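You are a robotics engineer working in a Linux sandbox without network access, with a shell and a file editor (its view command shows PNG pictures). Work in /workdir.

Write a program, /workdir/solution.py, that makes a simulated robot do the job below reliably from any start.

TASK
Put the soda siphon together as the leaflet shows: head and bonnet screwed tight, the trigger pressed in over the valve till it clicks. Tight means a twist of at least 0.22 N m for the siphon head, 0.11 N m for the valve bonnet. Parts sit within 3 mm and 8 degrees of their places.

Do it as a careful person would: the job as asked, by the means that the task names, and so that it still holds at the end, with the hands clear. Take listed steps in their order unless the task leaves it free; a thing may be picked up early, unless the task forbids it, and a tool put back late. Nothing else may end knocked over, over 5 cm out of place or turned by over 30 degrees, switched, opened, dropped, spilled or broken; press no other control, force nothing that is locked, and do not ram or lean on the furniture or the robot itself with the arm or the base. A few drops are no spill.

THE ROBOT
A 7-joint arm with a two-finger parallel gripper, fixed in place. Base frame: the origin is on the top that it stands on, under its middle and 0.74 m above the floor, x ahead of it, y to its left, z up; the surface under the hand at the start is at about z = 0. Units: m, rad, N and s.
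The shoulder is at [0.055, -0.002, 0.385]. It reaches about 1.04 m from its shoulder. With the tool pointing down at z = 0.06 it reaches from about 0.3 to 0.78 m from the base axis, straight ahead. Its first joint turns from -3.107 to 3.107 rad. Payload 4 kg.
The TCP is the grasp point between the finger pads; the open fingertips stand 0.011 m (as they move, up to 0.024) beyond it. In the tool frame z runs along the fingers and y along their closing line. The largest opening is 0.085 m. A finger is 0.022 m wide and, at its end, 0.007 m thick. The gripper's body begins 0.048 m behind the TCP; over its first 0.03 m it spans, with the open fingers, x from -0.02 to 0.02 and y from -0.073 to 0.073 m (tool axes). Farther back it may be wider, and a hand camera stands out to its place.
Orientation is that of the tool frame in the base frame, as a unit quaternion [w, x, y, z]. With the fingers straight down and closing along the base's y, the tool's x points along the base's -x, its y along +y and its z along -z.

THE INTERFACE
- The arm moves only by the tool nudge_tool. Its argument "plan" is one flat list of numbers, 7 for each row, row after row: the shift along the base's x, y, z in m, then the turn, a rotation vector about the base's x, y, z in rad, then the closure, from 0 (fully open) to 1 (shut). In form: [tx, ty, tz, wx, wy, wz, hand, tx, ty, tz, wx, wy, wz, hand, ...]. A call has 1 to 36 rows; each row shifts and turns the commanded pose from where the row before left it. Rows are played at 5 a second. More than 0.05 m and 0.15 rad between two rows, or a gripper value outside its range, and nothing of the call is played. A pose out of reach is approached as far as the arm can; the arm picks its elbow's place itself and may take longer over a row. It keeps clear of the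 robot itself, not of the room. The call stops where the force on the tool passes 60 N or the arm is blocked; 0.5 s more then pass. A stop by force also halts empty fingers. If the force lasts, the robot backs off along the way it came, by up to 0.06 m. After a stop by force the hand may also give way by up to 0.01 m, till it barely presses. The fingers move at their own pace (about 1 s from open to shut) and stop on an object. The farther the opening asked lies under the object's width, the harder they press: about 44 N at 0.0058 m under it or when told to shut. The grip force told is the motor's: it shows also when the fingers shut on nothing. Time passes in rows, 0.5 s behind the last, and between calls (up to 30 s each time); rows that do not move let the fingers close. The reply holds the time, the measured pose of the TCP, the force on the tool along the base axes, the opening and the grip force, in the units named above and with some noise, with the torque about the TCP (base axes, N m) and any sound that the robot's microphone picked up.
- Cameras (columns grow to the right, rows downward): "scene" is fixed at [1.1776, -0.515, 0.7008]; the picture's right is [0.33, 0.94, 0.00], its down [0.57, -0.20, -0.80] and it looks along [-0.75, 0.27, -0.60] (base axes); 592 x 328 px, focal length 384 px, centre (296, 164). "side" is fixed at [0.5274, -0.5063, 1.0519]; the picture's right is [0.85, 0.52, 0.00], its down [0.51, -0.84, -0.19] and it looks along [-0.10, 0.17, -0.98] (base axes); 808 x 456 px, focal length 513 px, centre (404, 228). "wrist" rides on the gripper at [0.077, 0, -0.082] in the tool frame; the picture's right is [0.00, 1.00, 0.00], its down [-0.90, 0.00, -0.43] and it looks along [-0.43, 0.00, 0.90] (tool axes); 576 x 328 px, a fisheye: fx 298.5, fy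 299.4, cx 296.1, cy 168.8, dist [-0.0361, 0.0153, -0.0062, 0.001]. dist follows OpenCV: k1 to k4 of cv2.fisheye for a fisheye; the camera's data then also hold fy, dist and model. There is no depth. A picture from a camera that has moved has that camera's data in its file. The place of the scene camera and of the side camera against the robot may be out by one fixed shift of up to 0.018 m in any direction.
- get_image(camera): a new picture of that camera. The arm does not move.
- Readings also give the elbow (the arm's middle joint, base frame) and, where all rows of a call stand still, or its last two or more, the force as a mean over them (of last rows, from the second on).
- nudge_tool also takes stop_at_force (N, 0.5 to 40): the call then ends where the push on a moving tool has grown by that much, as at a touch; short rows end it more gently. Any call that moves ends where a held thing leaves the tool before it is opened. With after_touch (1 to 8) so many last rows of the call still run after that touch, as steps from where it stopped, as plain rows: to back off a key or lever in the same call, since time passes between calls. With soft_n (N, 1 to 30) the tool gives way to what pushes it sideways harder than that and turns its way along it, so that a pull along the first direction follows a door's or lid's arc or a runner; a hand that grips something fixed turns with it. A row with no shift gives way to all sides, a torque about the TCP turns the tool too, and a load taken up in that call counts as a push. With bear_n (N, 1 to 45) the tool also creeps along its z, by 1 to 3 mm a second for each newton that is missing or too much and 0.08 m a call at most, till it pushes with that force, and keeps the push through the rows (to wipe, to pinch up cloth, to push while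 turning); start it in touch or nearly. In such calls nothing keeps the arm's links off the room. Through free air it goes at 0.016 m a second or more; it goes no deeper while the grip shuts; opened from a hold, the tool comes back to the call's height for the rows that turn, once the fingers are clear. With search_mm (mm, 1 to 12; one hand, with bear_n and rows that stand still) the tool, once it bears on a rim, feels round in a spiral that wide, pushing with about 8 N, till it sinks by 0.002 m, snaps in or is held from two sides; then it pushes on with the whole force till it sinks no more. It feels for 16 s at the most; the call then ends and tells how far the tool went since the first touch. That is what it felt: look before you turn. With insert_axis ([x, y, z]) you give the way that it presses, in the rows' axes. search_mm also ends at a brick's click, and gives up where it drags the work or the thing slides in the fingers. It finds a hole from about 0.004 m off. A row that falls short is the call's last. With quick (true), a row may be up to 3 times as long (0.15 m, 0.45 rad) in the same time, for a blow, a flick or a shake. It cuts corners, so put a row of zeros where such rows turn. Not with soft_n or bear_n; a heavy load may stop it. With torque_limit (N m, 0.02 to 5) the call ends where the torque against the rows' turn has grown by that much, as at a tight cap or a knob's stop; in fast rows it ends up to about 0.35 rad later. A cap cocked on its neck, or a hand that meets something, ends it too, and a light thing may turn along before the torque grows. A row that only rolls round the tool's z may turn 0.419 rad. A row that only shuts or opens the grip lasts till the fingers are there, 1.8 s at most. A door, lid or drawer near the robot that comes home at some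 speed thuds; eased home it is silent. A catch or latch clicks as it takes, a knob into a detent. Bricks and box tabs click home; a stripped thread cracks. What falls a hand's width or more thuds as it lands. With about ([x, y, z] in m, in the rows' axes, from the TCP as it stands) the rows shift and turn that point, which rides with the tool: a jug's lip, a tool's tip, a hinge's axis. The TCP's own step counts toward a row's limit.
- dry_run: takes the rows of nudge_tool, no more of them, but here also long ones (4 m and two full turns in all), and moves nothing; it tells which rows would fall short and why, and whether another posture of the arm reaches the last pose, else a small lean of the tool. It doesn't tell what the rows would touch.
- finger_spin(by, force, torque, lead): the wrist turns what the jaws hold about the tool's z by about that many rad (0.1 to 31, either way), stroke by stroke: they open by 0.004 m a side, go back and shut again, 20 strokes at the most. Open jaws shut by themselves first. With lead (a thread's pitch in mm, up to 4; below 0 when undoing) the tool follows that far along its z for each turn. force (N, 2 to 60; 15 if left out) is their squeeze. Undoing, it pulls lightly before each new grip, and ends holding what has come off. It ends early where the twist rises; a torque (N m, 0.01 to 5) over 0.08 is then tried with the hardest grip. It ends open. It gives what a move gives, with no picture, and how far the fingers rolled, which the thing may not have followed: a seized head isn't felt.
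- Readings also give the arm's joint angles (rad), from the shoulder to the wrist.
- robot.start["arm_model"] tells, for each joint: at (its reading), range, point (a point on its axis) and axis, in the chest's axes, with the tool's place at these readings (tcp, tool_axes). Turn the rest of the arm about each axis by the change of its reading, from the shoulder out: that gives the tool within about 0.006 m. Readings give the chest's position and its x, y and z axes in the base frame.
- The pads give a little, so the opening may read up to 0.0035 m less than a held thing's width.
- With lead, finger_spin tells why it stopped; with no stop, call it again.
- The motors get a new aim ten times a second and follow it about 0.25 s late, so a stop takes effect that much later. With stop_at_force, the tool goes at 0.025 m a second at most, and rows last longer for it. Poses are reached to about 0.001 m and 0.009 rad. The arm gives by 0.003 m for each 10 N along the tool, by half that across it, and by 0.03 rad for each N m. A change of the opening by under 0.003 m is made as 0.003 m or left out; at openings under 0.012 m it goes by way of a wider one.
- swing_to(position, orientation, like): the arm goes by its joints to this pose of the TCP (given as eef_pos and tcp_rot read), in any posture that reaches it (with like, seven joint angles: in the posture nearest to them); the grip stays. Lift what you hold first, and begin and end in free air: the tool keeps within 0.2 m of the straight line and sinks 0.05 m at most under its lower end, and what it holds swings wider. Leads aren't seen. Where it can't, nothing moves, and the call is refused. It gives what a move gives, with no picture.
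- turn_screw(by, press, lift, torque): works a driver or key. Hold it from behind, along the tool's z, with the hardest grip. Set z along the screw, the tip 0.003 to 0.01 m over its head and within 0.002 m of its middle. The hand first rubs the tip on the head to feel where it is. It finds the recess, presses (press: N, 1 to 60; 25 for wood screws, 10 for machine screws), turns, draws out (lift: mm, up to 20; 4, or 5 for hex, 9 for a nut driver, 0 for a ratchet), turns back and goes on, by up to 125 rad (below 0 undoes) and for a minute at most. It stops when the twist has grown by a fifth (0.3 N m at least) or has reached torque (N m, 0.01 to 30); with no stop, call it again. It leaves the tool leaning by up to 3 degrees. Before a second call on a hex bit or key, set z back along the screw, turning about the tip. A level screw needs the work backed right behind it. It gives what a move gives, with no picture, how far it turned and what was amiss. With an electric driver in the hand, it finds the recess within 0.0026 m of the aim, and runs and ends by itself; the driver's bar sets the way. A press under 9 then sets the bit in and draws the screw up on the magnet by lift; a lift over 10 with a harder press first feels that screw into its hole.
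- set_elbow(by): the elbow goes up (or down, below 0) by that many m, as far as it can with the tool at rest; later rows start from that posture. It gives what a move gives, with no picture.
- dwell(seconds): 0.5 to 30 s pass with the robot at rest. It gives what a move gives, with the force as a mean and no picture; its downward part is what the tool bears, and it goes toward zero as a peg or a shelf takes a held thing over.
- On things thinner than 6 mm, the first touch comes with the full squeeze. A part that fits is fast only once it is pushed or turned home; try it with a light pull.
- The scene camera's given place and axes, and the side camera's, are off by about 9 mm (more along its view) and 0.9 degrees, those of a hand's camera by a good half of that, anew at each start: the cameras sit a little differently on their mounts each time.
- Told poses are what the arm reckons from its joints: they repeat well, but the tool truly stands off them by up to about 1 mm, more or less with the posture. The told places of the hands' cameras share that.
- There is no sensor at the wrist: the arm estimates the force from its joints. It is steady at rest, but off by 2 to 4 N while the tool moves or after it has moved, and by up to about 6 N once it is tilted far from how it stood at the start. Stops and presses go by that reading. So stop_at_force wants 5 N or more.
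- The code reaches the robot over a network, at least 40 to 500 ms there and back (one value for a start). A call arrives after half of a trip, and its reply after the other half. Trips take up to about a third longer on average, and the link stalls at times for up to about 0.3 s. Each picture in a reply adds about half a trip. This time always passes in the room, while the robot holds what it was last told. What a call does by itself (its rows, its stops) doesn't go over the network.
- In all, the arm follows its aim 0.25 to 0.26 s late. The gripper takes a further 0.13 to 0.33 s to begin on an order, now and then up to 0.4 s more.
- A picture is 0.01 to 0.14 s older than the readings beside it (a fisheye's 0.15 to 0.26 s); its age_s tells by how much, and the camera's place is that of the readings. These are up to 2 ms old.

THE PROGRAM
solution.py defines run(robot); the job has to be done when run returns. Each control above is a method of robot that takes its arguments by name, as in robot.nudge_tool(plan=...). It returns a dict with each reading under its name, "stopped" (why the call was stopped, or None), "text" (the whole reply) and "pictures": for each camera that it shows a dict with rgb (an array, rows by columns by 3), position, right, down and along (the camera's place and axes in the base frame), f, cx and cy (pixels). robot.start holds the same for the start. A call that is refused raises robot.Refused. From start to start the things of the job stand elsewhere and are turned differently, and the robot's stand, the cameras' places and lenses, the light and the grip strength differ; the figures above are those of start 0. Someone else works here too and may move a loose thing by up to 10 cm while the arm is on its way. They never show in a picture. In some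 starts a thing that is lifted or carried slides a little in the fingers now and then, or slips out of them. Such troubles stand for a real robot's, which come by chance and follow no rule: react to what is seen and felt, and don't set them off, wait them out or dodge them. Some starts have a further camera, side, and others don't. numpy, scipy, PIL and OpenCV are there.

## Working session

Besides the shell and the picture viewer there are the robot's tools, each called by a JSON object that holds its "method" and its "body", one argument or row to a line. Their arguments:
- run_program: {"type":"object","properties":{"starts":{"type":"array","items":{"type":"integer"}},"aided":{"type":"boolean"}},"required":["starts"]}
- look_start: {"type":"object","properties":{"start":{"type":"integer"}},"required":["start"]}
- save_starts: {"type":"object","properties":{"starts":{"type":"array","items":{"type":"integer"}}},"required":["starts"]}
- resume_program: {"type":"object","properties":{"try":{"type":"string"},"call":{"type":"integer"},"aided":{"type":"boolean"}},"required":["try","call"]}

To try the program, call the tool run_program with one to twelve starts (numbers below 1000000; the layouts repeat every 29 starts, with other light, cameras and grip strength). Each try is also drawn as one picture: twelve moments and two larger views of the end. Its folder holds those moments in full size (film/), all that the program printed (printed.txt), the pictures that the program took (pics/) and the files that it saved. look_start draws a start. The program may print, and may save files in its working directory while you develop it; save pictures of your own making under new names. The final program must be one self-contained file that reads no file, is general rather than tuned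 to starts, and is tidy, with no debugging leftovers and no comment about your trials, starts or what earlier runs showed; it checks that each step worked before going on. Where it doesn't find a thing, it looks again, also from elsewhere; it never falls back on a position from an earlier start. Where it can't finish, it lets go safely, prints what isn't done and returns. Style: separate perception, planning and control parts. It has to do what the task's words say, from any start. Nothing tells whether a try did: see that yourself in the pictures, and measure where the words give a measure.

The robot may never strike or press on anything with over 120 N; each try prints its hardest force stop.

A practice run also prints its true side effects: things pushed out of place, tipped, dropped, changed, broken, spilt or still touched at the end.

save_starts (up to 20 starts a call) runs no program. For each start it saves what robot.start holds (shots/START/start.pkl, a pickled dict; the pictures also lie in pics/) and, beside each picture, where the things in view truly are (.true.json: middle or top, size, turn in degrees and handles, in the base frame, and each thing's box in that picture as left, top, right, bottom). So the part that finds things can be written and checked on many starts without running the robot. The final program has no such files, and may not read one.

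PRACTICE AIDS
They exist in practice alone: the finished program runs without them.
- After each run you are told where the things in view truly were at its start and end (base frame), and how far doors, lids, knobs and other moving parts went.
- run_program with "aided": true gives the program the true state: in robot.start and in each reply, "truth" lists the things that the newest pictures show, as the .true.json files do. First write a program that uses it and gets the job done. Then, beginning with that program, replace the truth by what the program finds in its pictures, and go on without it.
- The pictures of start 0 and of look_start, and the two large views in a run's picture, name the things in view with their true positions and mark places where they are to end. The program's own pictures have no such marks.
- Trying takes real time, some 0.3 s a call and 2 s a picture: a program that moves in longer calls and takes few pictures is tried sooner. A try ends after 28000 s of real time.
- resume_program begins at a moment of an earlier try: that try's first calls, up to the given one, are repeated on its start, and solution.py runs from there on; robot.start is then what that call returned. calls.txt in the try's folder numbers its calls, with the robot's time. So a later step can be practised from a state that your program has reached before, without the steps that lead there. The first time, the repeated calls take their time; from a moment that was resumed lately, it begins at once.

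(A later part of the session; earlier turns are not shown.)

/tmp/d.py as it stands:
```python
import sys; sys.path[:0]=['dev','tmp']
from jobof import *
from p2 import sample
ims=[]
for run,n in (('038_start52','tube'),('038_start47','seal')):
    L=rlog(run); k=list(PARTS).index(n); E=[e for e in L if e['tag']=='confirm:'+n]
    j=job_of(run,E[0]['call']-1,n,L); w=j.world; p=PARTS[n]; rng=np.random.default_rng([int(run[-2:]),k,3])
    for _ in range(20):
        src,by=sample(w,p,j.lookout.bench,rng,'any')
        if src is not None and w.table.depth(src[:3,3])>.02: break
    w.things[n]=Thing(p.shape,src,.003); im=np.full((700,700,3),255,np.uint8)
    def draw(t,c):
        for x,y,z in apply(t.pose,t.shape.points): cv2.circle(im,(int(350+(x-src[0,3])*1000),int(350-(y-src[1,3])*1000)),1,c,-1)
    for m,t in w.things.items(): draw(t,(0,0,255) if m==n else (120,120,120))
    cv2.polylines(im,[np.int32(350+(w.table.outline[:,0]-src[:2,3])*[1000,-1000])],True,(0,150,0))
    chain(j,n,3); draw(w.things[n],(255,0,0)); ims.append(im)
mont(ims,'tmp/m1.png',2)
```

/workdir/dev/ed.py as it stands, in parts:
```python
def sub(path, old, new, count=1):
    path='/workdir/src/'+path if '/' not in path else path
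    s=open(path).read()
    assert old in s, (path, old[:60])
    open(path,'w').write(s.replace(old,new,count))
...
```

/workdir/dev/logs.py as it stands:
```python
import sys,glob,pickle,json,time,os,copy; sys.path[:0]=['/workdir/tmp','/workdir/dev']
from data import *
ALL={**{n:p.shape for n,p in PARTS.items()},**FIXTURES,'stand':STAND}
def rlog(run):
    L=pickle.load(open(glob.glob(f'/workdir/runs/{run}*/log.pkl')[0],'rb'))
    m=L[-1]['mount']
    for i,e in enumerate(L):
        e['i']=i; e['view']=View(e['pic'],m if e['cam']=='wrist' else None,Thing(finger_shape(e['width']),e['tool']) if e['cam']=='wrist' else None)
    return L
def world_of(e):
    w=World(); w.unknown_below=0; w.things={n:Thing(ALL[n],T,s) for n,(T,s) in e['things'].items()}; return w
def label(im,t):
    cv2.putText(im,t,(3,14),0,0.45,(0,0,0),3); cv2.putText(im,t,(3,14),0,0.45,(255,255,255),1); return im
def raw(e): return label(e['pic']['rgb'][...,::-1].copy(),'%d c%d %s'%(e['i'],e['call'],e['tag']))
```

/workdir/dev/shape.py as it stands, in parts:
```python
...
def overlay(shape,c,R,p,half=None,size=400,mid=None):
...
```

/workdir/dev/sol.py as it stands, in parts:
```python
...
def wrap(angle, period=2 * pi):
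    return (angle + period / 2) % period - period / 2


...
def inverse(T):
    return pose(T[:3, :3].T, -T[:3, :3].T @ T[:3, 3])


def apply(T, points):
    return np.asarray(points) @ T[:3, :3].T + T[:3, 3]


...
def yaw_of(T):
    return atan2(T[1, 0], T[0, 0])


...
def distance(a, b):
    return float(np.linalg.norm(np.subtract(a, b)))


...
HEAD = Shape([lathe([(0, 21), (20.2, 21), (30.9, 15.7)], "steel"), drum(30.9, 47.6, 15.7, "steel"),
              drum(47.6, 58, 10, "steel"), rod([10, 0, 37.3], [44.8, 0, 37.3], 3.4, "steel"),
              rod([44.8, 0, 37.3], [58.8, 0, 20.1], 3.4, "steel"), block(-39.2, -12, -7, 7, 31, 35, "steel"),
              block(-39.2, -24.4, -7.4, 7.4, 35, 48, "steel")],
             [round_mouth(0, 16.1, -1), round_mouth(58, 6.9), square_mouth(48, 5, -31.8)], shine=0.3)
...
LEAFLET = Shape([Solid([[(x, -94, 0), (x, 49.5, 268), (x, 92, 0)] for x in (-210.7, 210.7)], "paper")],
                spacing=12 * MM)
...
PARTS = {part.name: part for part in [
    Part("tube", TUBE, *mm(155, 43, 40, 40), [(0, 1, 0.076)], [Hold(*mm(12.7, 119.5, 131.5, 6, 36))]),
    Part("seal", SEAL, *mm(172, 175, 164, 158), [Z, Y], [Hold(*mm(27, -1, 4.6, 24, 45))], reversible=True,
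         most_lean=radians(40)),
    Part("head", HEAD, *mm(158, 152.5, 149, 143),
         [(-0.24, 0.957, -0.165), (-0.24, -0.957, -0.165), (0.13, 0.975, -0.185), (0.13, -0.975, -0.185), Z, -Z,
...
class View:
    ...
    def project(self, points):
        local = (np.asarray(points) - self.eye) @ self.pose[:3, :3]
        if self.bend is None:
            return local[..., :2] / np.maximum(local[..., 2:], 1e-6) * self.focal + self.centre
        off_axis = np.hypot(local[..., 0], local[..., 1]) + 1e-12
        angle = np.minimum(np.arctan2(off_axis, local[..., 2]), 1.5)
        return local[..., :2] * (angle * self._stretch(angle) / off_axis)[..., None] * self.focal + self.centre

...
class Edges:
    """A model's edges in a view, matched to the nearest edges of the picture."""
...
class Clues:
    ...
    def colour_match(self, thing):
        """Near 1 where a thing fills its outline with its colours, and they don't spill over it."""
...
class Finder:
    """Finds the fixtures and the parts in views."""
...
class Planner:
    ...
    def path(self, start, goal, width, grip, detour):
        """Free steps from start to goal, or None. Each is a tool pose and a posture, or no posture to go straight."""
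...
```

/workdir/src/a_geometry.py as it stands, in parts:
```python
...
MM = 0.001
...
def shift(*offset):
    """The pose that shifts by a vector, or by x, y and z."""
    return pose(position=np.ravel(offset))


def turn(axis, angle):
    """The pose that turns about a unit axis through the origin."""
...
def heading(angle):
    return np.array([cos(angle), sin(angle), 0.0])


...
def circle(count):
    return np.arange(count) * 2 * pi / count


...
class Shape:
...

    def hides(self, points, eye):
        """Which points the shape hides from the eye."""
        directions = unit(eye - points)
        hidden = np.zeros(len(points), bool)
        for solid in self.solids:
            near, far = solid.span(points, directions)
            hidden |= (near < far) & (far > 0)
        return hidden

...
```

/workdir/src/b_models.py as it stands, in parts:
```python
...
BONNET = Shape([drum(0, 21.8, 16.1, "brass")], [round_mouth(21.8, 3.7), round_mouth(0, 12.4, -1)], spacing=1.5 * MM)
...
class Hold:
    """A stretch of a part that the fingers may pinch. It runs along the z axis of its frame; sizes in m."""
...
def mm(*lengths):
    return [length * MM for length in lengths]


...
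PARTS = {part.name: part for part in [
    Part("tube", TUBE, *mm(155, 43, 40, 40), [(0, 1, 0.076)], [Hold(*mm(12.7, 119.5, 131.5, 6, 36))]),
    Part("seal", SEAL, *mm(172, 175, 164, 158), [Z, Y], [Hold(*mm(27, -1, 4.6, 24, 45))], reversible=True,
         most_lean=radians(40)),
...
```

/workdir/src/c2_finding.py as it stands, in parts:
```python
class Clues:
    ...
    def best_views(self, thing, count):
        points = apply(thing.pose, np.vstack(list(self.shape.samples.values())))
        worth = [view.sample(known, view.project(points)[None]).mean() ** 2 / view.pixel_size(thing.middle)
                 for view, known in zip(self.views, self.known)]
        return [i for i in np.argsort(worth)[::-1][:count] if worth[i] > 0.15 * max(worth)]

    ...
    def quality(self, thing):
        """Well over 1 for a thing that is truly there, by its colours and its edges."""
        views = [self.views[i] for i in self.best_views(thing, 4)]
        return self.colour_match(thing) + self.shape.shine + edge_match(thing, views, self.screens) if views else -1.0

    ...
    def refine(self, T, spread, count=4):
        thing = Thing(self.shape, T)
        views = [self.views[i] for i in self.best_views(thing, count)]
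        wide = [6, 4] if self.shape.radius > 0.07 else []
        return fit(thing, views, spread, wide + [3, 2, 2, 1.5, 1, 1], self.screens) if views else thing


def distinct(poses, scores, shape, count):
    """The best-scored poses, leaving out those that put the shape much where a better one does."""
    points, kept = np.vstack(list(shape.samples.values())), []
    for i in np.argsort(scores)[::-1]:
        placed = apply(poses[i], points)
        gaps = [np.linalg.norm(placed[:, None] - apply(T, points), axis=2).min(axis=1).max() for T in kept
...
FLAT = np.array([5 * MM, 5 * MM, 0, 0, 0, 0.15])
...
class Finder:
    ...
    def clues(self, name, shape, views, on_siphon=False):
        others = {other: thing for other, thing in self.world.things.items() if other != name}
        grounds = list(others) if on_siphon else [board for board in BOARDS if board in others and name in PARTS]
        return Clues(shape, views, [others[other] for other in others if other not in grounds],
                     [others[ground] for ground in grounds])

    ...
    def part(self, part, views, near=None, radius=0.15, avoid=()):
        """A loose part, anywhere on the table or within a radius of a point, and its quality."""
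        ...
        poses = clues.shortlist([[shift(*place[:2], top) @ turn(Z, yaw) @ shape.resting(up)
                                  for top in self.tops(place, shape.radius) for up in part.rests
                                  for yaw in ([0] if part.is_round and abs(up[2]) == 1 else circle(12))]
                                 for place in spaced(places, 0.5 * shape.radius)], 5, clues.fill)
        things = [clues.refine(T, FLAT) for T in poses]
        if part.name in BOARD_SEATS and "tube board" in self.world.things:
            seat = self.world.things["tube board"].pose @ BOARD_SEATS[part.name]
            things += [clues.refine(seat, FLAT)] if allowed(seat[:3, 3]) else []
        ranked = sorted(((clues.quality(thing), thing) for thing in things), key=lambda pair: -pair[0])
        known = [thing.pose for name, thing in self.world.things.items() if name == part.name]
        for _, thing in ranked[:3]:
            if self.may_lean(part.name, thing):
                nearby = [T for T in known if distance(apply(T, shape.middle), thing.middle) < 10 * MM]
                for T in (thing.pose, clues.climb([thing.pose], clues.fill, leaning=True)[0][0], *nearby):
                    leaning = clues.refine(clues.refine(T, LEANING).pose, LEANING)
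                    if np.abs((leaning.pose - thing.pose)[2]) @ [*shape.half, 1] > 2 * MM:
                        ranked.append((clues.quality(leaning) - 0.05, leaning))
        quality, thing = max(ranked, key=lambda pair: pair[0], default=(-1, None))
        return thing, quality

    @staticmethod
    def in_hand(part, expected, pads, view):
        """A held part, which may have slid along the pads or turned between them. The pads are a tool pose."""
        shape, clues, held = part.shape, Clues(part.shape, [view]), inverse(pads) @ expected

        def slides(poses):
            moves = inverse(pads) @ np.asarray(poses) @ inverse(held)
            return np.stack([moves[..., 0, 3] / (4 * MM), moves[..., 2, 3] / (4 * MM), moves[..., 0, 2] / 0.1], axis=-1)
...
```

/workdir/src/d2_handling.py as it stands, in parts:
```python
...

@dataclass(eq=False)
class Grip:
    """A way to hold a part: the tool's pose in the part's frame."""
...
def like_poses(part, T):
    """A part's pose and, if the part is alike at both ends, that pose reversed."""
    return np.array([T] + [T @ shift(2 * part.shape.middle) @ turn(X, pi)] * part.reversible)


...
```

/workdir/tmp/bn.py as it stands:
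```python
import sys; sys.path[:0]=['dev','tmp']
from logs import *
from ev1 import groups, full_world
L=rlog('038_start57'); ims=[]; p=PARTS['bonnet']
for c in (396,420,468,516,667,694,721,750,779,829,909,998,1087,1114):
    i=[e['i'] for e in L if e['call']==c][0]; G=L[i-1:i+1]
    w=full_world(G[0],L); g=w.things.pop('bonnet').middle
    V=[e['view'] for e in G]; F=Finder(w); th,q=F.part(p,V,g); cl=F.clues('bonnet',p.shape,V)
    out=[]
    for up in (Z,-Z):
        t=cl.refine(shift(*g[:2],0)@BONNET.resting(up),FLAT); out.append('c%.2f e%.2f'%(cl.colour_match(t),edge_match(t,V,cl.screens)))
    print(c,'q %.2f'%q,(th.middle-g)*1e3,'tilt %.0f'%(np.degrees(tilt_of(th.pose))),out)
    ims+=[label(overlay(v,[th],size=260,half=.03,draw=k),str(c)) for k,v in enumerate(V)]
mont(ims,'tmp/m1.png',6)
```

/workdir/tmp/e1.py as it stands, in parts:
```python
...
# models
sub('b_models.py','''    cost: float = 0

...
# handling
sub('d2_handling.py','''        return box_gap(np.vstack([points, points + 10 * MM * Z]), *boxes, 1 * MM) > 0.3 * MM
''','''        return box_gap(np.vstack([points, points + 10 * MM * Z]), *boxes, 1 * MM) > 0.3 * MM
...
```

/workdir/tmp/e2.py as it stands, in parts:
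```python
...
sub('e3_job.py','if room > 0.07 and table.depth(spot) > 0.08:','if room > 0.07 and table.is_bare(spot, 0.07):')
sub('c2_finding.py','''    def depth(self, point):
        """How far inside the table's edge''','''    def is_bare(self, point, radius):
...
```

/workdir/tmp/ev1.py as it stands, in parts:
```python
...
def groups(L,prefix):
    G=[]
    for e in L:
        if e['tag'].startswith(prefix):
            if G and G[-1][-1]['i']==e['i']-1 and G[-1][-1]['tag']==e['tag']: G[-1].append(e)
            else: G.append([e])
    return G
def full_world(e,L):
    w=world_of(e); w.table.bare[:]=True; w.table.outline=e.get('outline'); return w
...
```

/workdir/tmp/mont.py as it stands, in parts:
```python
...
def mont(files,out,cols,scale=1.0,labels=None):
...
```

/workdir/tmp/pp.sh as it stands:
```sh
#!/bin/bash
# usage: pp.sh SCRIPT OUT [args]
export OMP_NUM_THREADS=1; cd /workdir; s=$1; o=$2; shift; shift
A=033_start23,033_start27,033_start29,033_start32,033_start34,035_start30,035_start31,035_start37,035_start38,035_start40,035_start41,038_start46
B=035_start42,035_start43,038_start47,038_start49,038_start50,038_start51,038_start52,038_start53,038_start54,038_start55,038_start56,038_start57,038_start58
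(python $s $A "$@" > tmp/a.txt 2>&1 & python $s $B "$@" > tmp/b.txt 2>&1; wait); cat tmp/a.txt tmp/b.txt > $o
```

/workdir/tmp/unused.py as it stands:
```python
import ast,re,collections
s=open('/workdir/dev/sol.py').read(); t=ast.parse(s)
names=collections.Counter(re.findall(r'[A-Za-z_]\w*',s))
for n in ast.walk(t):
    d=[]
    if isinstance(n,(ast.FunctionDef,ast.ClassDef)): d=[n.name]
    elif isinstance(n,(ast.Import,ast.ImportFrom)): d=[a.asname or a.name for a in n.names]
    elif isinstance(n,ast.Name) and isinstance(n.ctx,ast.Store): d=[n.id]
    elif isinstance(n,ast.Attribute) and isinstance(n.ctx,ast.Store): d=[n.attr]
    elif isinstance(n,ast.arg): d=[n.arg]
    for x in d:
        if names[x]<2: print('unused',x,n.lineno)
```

View /workdir/tmp/m1.png

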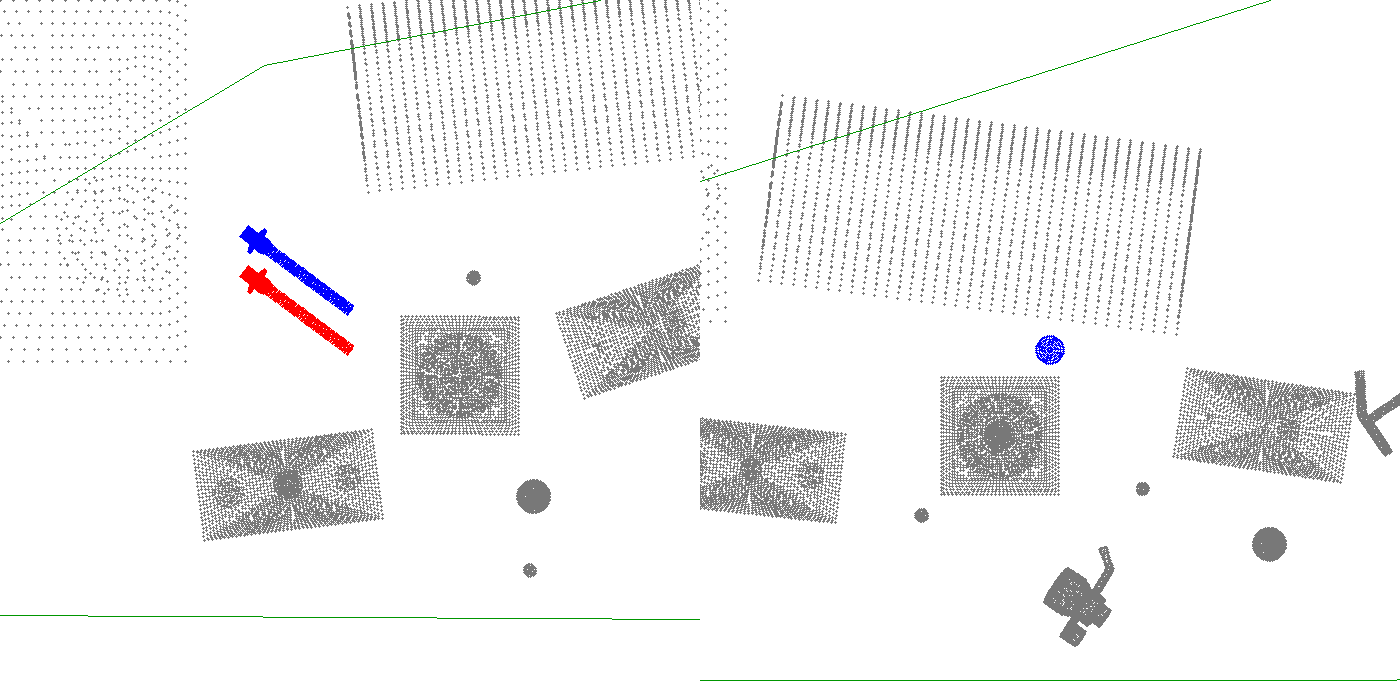

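```bash
cd /workdir && export OMP_NUM_THREADS=1; cat > /tmp/e.py <<'EOF'
from ed import *
sub('b_models.py','''[(0, 1, 0.076)], [Hold(*mm(12.7, 119.5, 131.5, 6, 36))]),''','''[(0, 1, 0.076)],
         [Hold(*mm(12.7, 119.5, 131.5, 6, 36)), Hold(*mm(10, 70, 95, 5, 24), cost=1.0)]),''')
sub('a_geometry.py','''    def hides(self, points, eye):
        """Which points the shape hides''','''    def reversed(self, T):
        """Its pose after it has been turned end for end on the spot."""
        return T @ shift(2 * self.middle) @ turn(X, pi)

    def hides(self, points, eye):
        """Which points the shape hides''')
sub('d2_handling.py','[T @ shift(2 * part.shape.middle) @ turn(X, pi)]','[part.shape.reversed(T)]')
sub('c2_finding.py','''        quality, thing = max(ranked, key=lambda pair: pair[0], default=(-1, None))
        return thing, quality
''','''        quality, thing = max(ranked, key=lambda pair: pair[0], default=(-1, None))
        return self.right_way_round(thing, clues) if thing and shape is BONNET else thing, quality

    @staticmethod
    def right_way_round(thing, clues):
        """A thing or its reverse, whichever has more of its mouths along edges of the views."""
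        views = [clues.views[i] for i in clues.best_views(thing, 4)]
        return max(thing, replace(thing, pose=thing.shape.reversed(thing.pose)),
                   key=lambda one: sum((Edges(view, one, 1, clues.screens).weights - 0.4).sum() for view in views))
''')
sub('c2_finding.py','''        ranked = sorted(((clues.quality(thing), thing) for thing in things), key=lambda pair: -pair[0])
''','''        if things:
            likeliest = max(things, key=clues.quality)
            things[things.index(likeliest)] = clues.polish(likeliest)
        ranked = sorted(((clues.quality(thing), thing) for thing in things), key=lambda pair: -pair[0])
''')
sub('c2_finding.py','''self.screens) if views else thing

''','''self.screens) if views else thing

    def polish(self, thing):
        """The best of the fits that start round a thing, as a fit may lock onto the wrong side of a rim."""
        fits = [self.refine(shift(3 * MM * heading(azimuth)) @ thing.pose, FLAT) for azimuth in circle(6)]
        return max([thing, *fits], key=self.quality)

''')
sub('a_geometry.py','''@dataclass
class Thing:''','''@dataclass(eq=False)
class Thing:''')
EOF
PYTHONPATH=dev python /tmp/e.py && ./build.sh; python tmp/bn.py; python /tmp/d.py;  time tmp/ev.sh tmp/ev_new.txt; python tmp/evs.py tmp/ev_new.txt; grep "^L.*bonnet" tmp/ev_new.txt | awk '{print $10}' | sort | uniq -c
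```

```text
396 q 1.58 [-0.11 -0.04 -0.  ] tilt 0 ['c0.82 e0.76', 'c0.82 e0.53']
420 q 1.32 [ 0.26 -0.16 -0.  ] tilt 180 ['c0.64 e0.69', 'c0.64 e0.77']
468 q 1.38 [ 0.72  0.35 -0.22] tilt 180 ['c0.70 e0.61', 'c0.70 e0.67']
516 q 1.42 [ 0.37  0.06 -0.22] tilt 180 ['c0.73 e0.65', 'c0.73 e0.70']
667 q 1.38 [ 0.53 -0.52  0.12] tilt 180 ['c0.64 e0.68', 'c0.64 e0.74']
694 q 1.29 [-0.12 -0.67 -0.26] tilt 180 ['c0.56 e0.69', 'c0.56 e0.73']
721 q 1.36 [ 0.47 -0.03 -0.04] tilt 180 ['c0.58 e0.73', 'c0.57 e0.78']
750 q 1.22 [0.1  0.32 0.  ] tilt 180 ['c0.59 e0.62', 'c0.59 e0.65']
779 q 1.24 [-0.24  0.14  0.28] tilt 180 ['c0.58 e0.65', 'c0.58 e0.69']
829 q 1.39 [0.32 0.13 0.11] tilt 180 ['c0.69 e0.63', 'c0.69 e0.71']
909 q 1.34 [-0.03 -0.3  -0.17] tilt 180 ['c0.57 e0.71', 'c0.57 e0.77']
998 q 1.29 [-0.1  -0.18 -1.04] tilt 180 ['c0.58 e0.71', 'c0.58 e0.76']
1087 q 1.30 [ 0.11 -0.06 -0.34] tilt 180 ['c0.58 e0.72', 'c0.58 e0.78']
1114 q 1.30 [-0.09 -0.08 -0.36] tilt 180 ['c0.59 e0.71', 'c0.59 e0.76']
lay_down h1 a108 b2 u0 t22/22 g1.1 c7.3 -> [481.  70.] up [0.  1.  0.1] yaw 45 3s
h0 a60 b0 u0 t26/60 g0.2 c2.1 -> [ 400. -140.] up [0. 0. 1.] yaw -58 0s
NONE
== tmp/ev_new.txt
L bonnet n 25 q low [1.   1.02 1.29] med 1.47 high [1.64 1.65] err med 0.5 [0.9 1.  1.5] cpu 0.4
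L head n 29 q low [1.3  1.34 1.36] med 1.44 high [1.57 1.65] err med 1.0 [  1.8   2.  115. ] cpu 1.0
L seal n 24 q low [1.42 1.48 1.48] med 1.54 high [1.57 1.57] err med 0.9 [1.2 1.4 1.8] cpu 0.8
L spring n 24 q low [0.96 1.17 1.49] med 1.62 high [1.7  1.73] err med 0.6 [1.3 1.4 2. ] cpu 0.3
L stem n 27 q low [1.15 1.24 1.24] med 1.45 high [1.56 1.61] err med 0.7 [0.9 1.1 1.1] cpu 0.6
L trigger n 32 q low [1.18 1.26 1.3 ] med 1.44 high [1.57 1.6 ] err med 1.6 [2.2 2.2 2.4] cpu 0.7
L tube n 25 q low [1.01 1.2  1.34] med 1.48 high [1.55 1.57] err med 0.5 [1.1 1.4 1.8] cpu 1.0
N bonnet n 22 q low [-0.36 -0.33 -0.33] med -0.25 high [-0.17 -0.14] err med 0.0 [0. 0. 0.] cpu 0.7
N head n 50 q low [-0.46 -0.39 -0.39] med -0.26 high [-0.15 -0.15] err med 0.0 [0. 0. 0.] cpu 4.8
N seal n 25 q low [-0.69 -0.35 -0.29] med -0.21 high [-0.12 -0.11] err med 0.0 [0. 0. 0.] cpu 0.5
N trigger n 23 q low [-0.97 -0.81 -0.79] med -0.69 high [-0.45 -0.42] err med 0.0 [0. 0. 0.] cpu 1.1
N tube n 1 q low [0.28] med 0.28 high [0.28] err med 0.0 [0.] cpu 0.7
S bonnet n 20 q low [0.97 1.1  1.37] med 1.53 high [1.62 1.63] err med 0.6 [0.9 1.  1.6] cpu 0.2
S head n 24 q low [0.98 1.04 1.15] med 1.30 high [1.5  1.54] err med 1.1 [1.6 2.  2.5] cpu 2.2
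S seal n 45 q low [1.17 1.21 1.24] med 1.45 high [1.57 1.57] err med 0.8 [1.4 1.5 1.5] cpu 0.2
S trigger n 20 q low [1.17 1.18 1.19] med 1.26 high [1.4  1.44] err med 1.4 [2.3 2.4 2.4] cpu 0.2
S tube n 24 q low [1.07 1.09 1.13] med 1.30 high [1.4  1.42] err med 0.8 [1.9 2.  2. ] cpu 0.2
     21 0/0
      2 180/180
      2 90/90
real	4m38.454s
user	8m23.188s
sys	0m1.990s
```

```bash
cd /workdir && export OMP_NUM_THREADS=1; grep "err 11[45]" tmp/ev_new.txt; l=$(grep "err 11[45]" tmp/ev_new.txt | awk '{print $2" "$3}'); grep "$l" tmp/ev_old.txt; set -- $l; cat > /tmp/d.py <<'EOF'
import sys; sys.path[:0]=['dev','tmp']
from logs import *
from ev1 import groups, full_world
L=rlog(sys.argv[1]); c=int(sys.argv[2][1:]); n='head'
for G in groups(L,'locate:head'):
    C=[e for e in G if n in e['T'] and abs(distance(e['view'].eye,e['T'][n]['centre'])-.18)<.06 and np.abs(e['view'].project(np.array(e['T'][n]['centre']))-[296,127]).max()<60][:2]
    if C and C[-1]['call']==c: break
t=C[-1]['T'][n]; w=full_world(C[0],L); w.things.pop(n,None); V=[e['view'] for e in C]
th,q=Finder(w).part(PARTS[n],V,np.array(t['centre'])); print(th.middle,t['centre'],q,[e['call'] for e in C])
cl=Finder(w).clues(n,HEAD,V); print(cl.colour_match(th),cl.best_views(th,4))
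mont([overlay(v,[th],size=400,half=.15) for v in V],'tmp/m1.png',2)
EOF
python /tmp/d.py $1 $2
```

```text
L 038_start50 c91 head q 1.50 err 115.0 tilt 63/100 cpu 1.6
L 038_start50 c91 head q 1.37 err 1.5 tilt 100/100 cpu 1.5
[ 0.64 -0.06  0.04] [0.586, -0.154, 0.019] 1.4967347215753175 [86, 91]
0.7286124 [np.int64(0)]
```

View /workdir/tmp/m1.png

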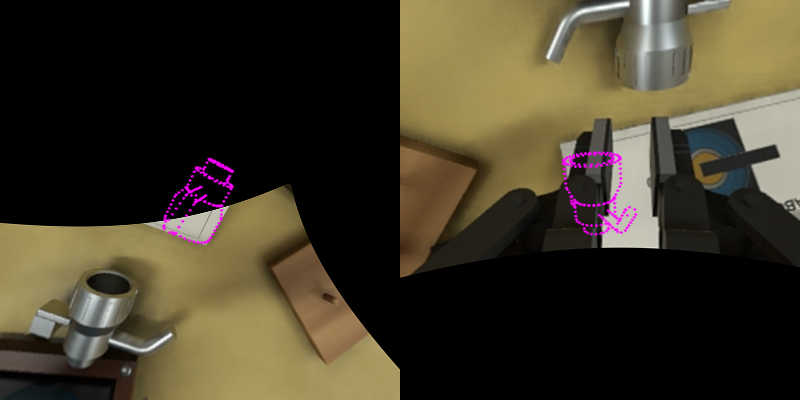

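```bash
cd /workdir && export OMP_NUM_THREADS=1; cat > tmp/lf.py <<'EOF'
import sys; sys.path[:0]=['dev','tmp']
from logs import *
for run in sys.argv[1].split(','):
    L=rlog(run); e=L[20]; T=e['things']['leaflet'][0]; B=e['things']['holder'][0]; ts=[(x['call'],x['T']['leaflet']) for x in L if 'leaflet' in x['T']]
    rel=inverse(T)@B
    print(run,'holder in leaflet frame',rel[:2,3]*1e3,'%.1f'%np.degrees(wrap(yaw_of(rel),pi/2)),[(c,((apply(T,LEAFLET.middle)-t['centre'])*1e3).round(),round(np.degrees(yaw_of(T))-t['yaw'],1)) for c,t in ts[:1]+ts[-1:]])
EOF
tmp/pp.sh tmp/lf.py tmp/o1.txt; cat tmp/o1.txt
```

```text
033_start23 holder in leaflet frame [-140.68 -286.63] -6.6 [(3, array([ 1., -1.,  1.]), np.float64(-0.4)), (349, array([ 1., -1.,  1.]), np.float64(-0.4))]
033_start27 holder in leaflet frame [  18.46 -257.22] 13.4 [(3, array([ 1., -2.,  1.]), np.float64(-0.5)), (343, array([ 1., -2.,  1.]), np.float64(-0.5))]
033_start29 holder in leaflet frame [ -11.86 -287.27] 2.1 [(3, array([-0., -2.,  1.]), np.float64(-0.0)), (324, array([-0., -2.,  1.]), np.float64(-0.0))]
033_start32 holder in leaflet frame [ 131.46 -278.36] 2.7 [(3, array([1., 1., 1.]), np.float64(0.3)), (325, array([1., 1., 1.]), np.float64(0.3))]
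033_start34 holder in leaflet frame [  54.91 -272.23] -1.2 [(3, array([-0., -2.,  1.]), np.float64(0.2)), (325, array([-0., -2.,  1.]), np.float64(0.2))]
035_start30 holder in leaflet frame [-115.69 -279.12] -2.5 [(3, array([ 0., -1.,  1.]), np.float64(-0.3)), (329, array([ 0., -1.,  1.]), np.float64(-0.3))]
035_start31 holder in leaflet frame [ -65.69 -271.32] -0.4 [(3, array([-0., -1.,  1.]), np.float64(0.4)), (323, array([-0., -1.,  1.]), np.float64(0.4))]
035_start37 holder in leaflet frame [ 105.92 -287.83] 1.2 [(3, array([ 0., -2.,  1.]), np.float64(-0.2)), (319, array([ 0., -2.,  1.]), np.float64(-0.2))]
035_start38 holder in leaflet frame [-102.15 -271.64] -3.0 [(4, array([ 1., -3.,  1.]), np.float64(0.0)), (322, array([ 1., -3.,  1.]), np.float64(0.0))]
035_start40 holder in leaflet frame [ -21.23 -278.59] -7.7 [(3, array([-0., -1.,  1.]), np.float64(-0.1)), (320, array([-0., -1.,  1.]), np.float64(-0.1))]
035_start41 holder in leaflet frame [ 148.82 -280.82] 12.2 [(5, array([ 1., -0.,  1.]), np.float64(-0.1)), (337, array([ 1., -0.,  1.]), np.float64(-0.1))]
038_start46 holder in leaflet frame [ -22.92 -274.82] -1.2 [(5, array([ 1., -3.,  1.]), np.float64(0.1)), (274, array([ 1., -3.,  1.]), np.float64(0.1))]
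035_start42 holder in leaflet frame [-101.29 -277.54] -13.6 [(5, array([ 1., -0.,  1.]), np.float64(-0.4)), (317, array([ 1., -0.,  1.]), np.float64(-0.4))]
035_start43 holder in leaflet frame [-113.21 -295.07] -12.0 [(3, array([ 1., -2.,  1.]), np.float64(-0.1)), (322, array([ 1., -2.,  1.]), np.float64(-0.1))]
038_start47 holder in leaflet frame [  48.28 -218.06] 7.4 [(3, array([-0., -2.,  1.]), np.float64(-0.4)), (241, array([-0., -2.,  1.]), np.float64(-0.4))]
038_start49 holder in leaflet frame [  26.02 -295.2 ] 3.4 [(3, array([ 0., -1.,  1.]), np.float64(-0.4)), (653, array([-1., -3.,  1.]), np.float64(-0.4))]
038_start50 holder in leaflet frame [ 141.25 -265.81] 12.2 [(6, array([ 2., -1.,  1.]), np.float64(-0.3)), (431, array([ 2., -1.,  1.]), np.float64(-0.3))]
038_start51 holder in leaflet frame [ -22.16 -279.33] -1.4 [(3, array([0., 0., 1.]), np.float64(0.6)), (426, array([0., 0., 1.]), np.float64(0.6))]
038_start52 holder in leaflet frame [-139.54 -286.15] -6.3 [(3, array([ 2., -1.,  1.]), np.float64(-0.8)), (442, array([ 2., -1.,  1.]), np.float64(-0.8))]
038_start53 holder in leaflet frame [-107.27 -273.16] -8.4 [(6, array([-0., -1.,  1.]), np.float64(0.4)), (451, array([-0., -1.,  1.]), np.float64(0.4))]
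038_start54 holder in leaflet frame [ 158.67 -222.06] 9.9 [(3, array([0., 1., 1.]), np.float64(0.2)), (138, array([0., 1., 1.]), np.float64(0.2))]
038_start55 holder in leaflet frame [  32.42 -280.77] 2.7 [(3, array([ 0., -0.,  1.]), np.float64(0.3)), (380, array([ 0., -0.,  1.]), np.float64(0.3))]
038_start56 holder in leaflet frame [  18.52 -256.7 ] 13.2 [(4, array([-1., -2.,  1.]), np.float64(-0.2)), (229, array([-1., -2.,  1.]), np.float64(-0.2))]
038_start57 holder in leaflet frame [  33.97 -292.39] 12.2 [(3, array([-0., -0.,  1.]), np.float64(-0.2)), (1152, array([-0., -0.,  1.]), np.float64(-0.2))]
038_start58 holder in leaflet frame [ -11.69 -288.08] 2.2 [(3, array([ 0., -1.,  1.]), np.float64(-0.2)), (430, array([ 0., -1.,  1.]), np.float64(-0.2))]
```

```bash
cd /workdir && cp -r src bak/src_039 && awk 'length>120 {print FILENAME": "FNR}' src/*.py; wc -l src/*.py; ./build.sh && python tmp/unused.py; cat build.sh
```

```text
   320 src/a_geometry.py
   145 src/b_models.py
   240 src/c1_vision.py
   371 src/c2_finding.py
   317 src/d1_planning.py
   347 src/d2_handling.py
   227 src/e1_arm.py
   251 src/e2_lookout.py
   379 src/e3_job.py
  2597 total
unused run 2590
#!/bin/bash
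# usage: build.sh [extra files...]  -> solution.py
cd /workdir && cat src/[a-z]*_*.py "$@" > solution.py && python -c "import ast;ast.parse(open('solution.py').read())" && cat src/[a-z]*_*.py > dev/sol.py
```

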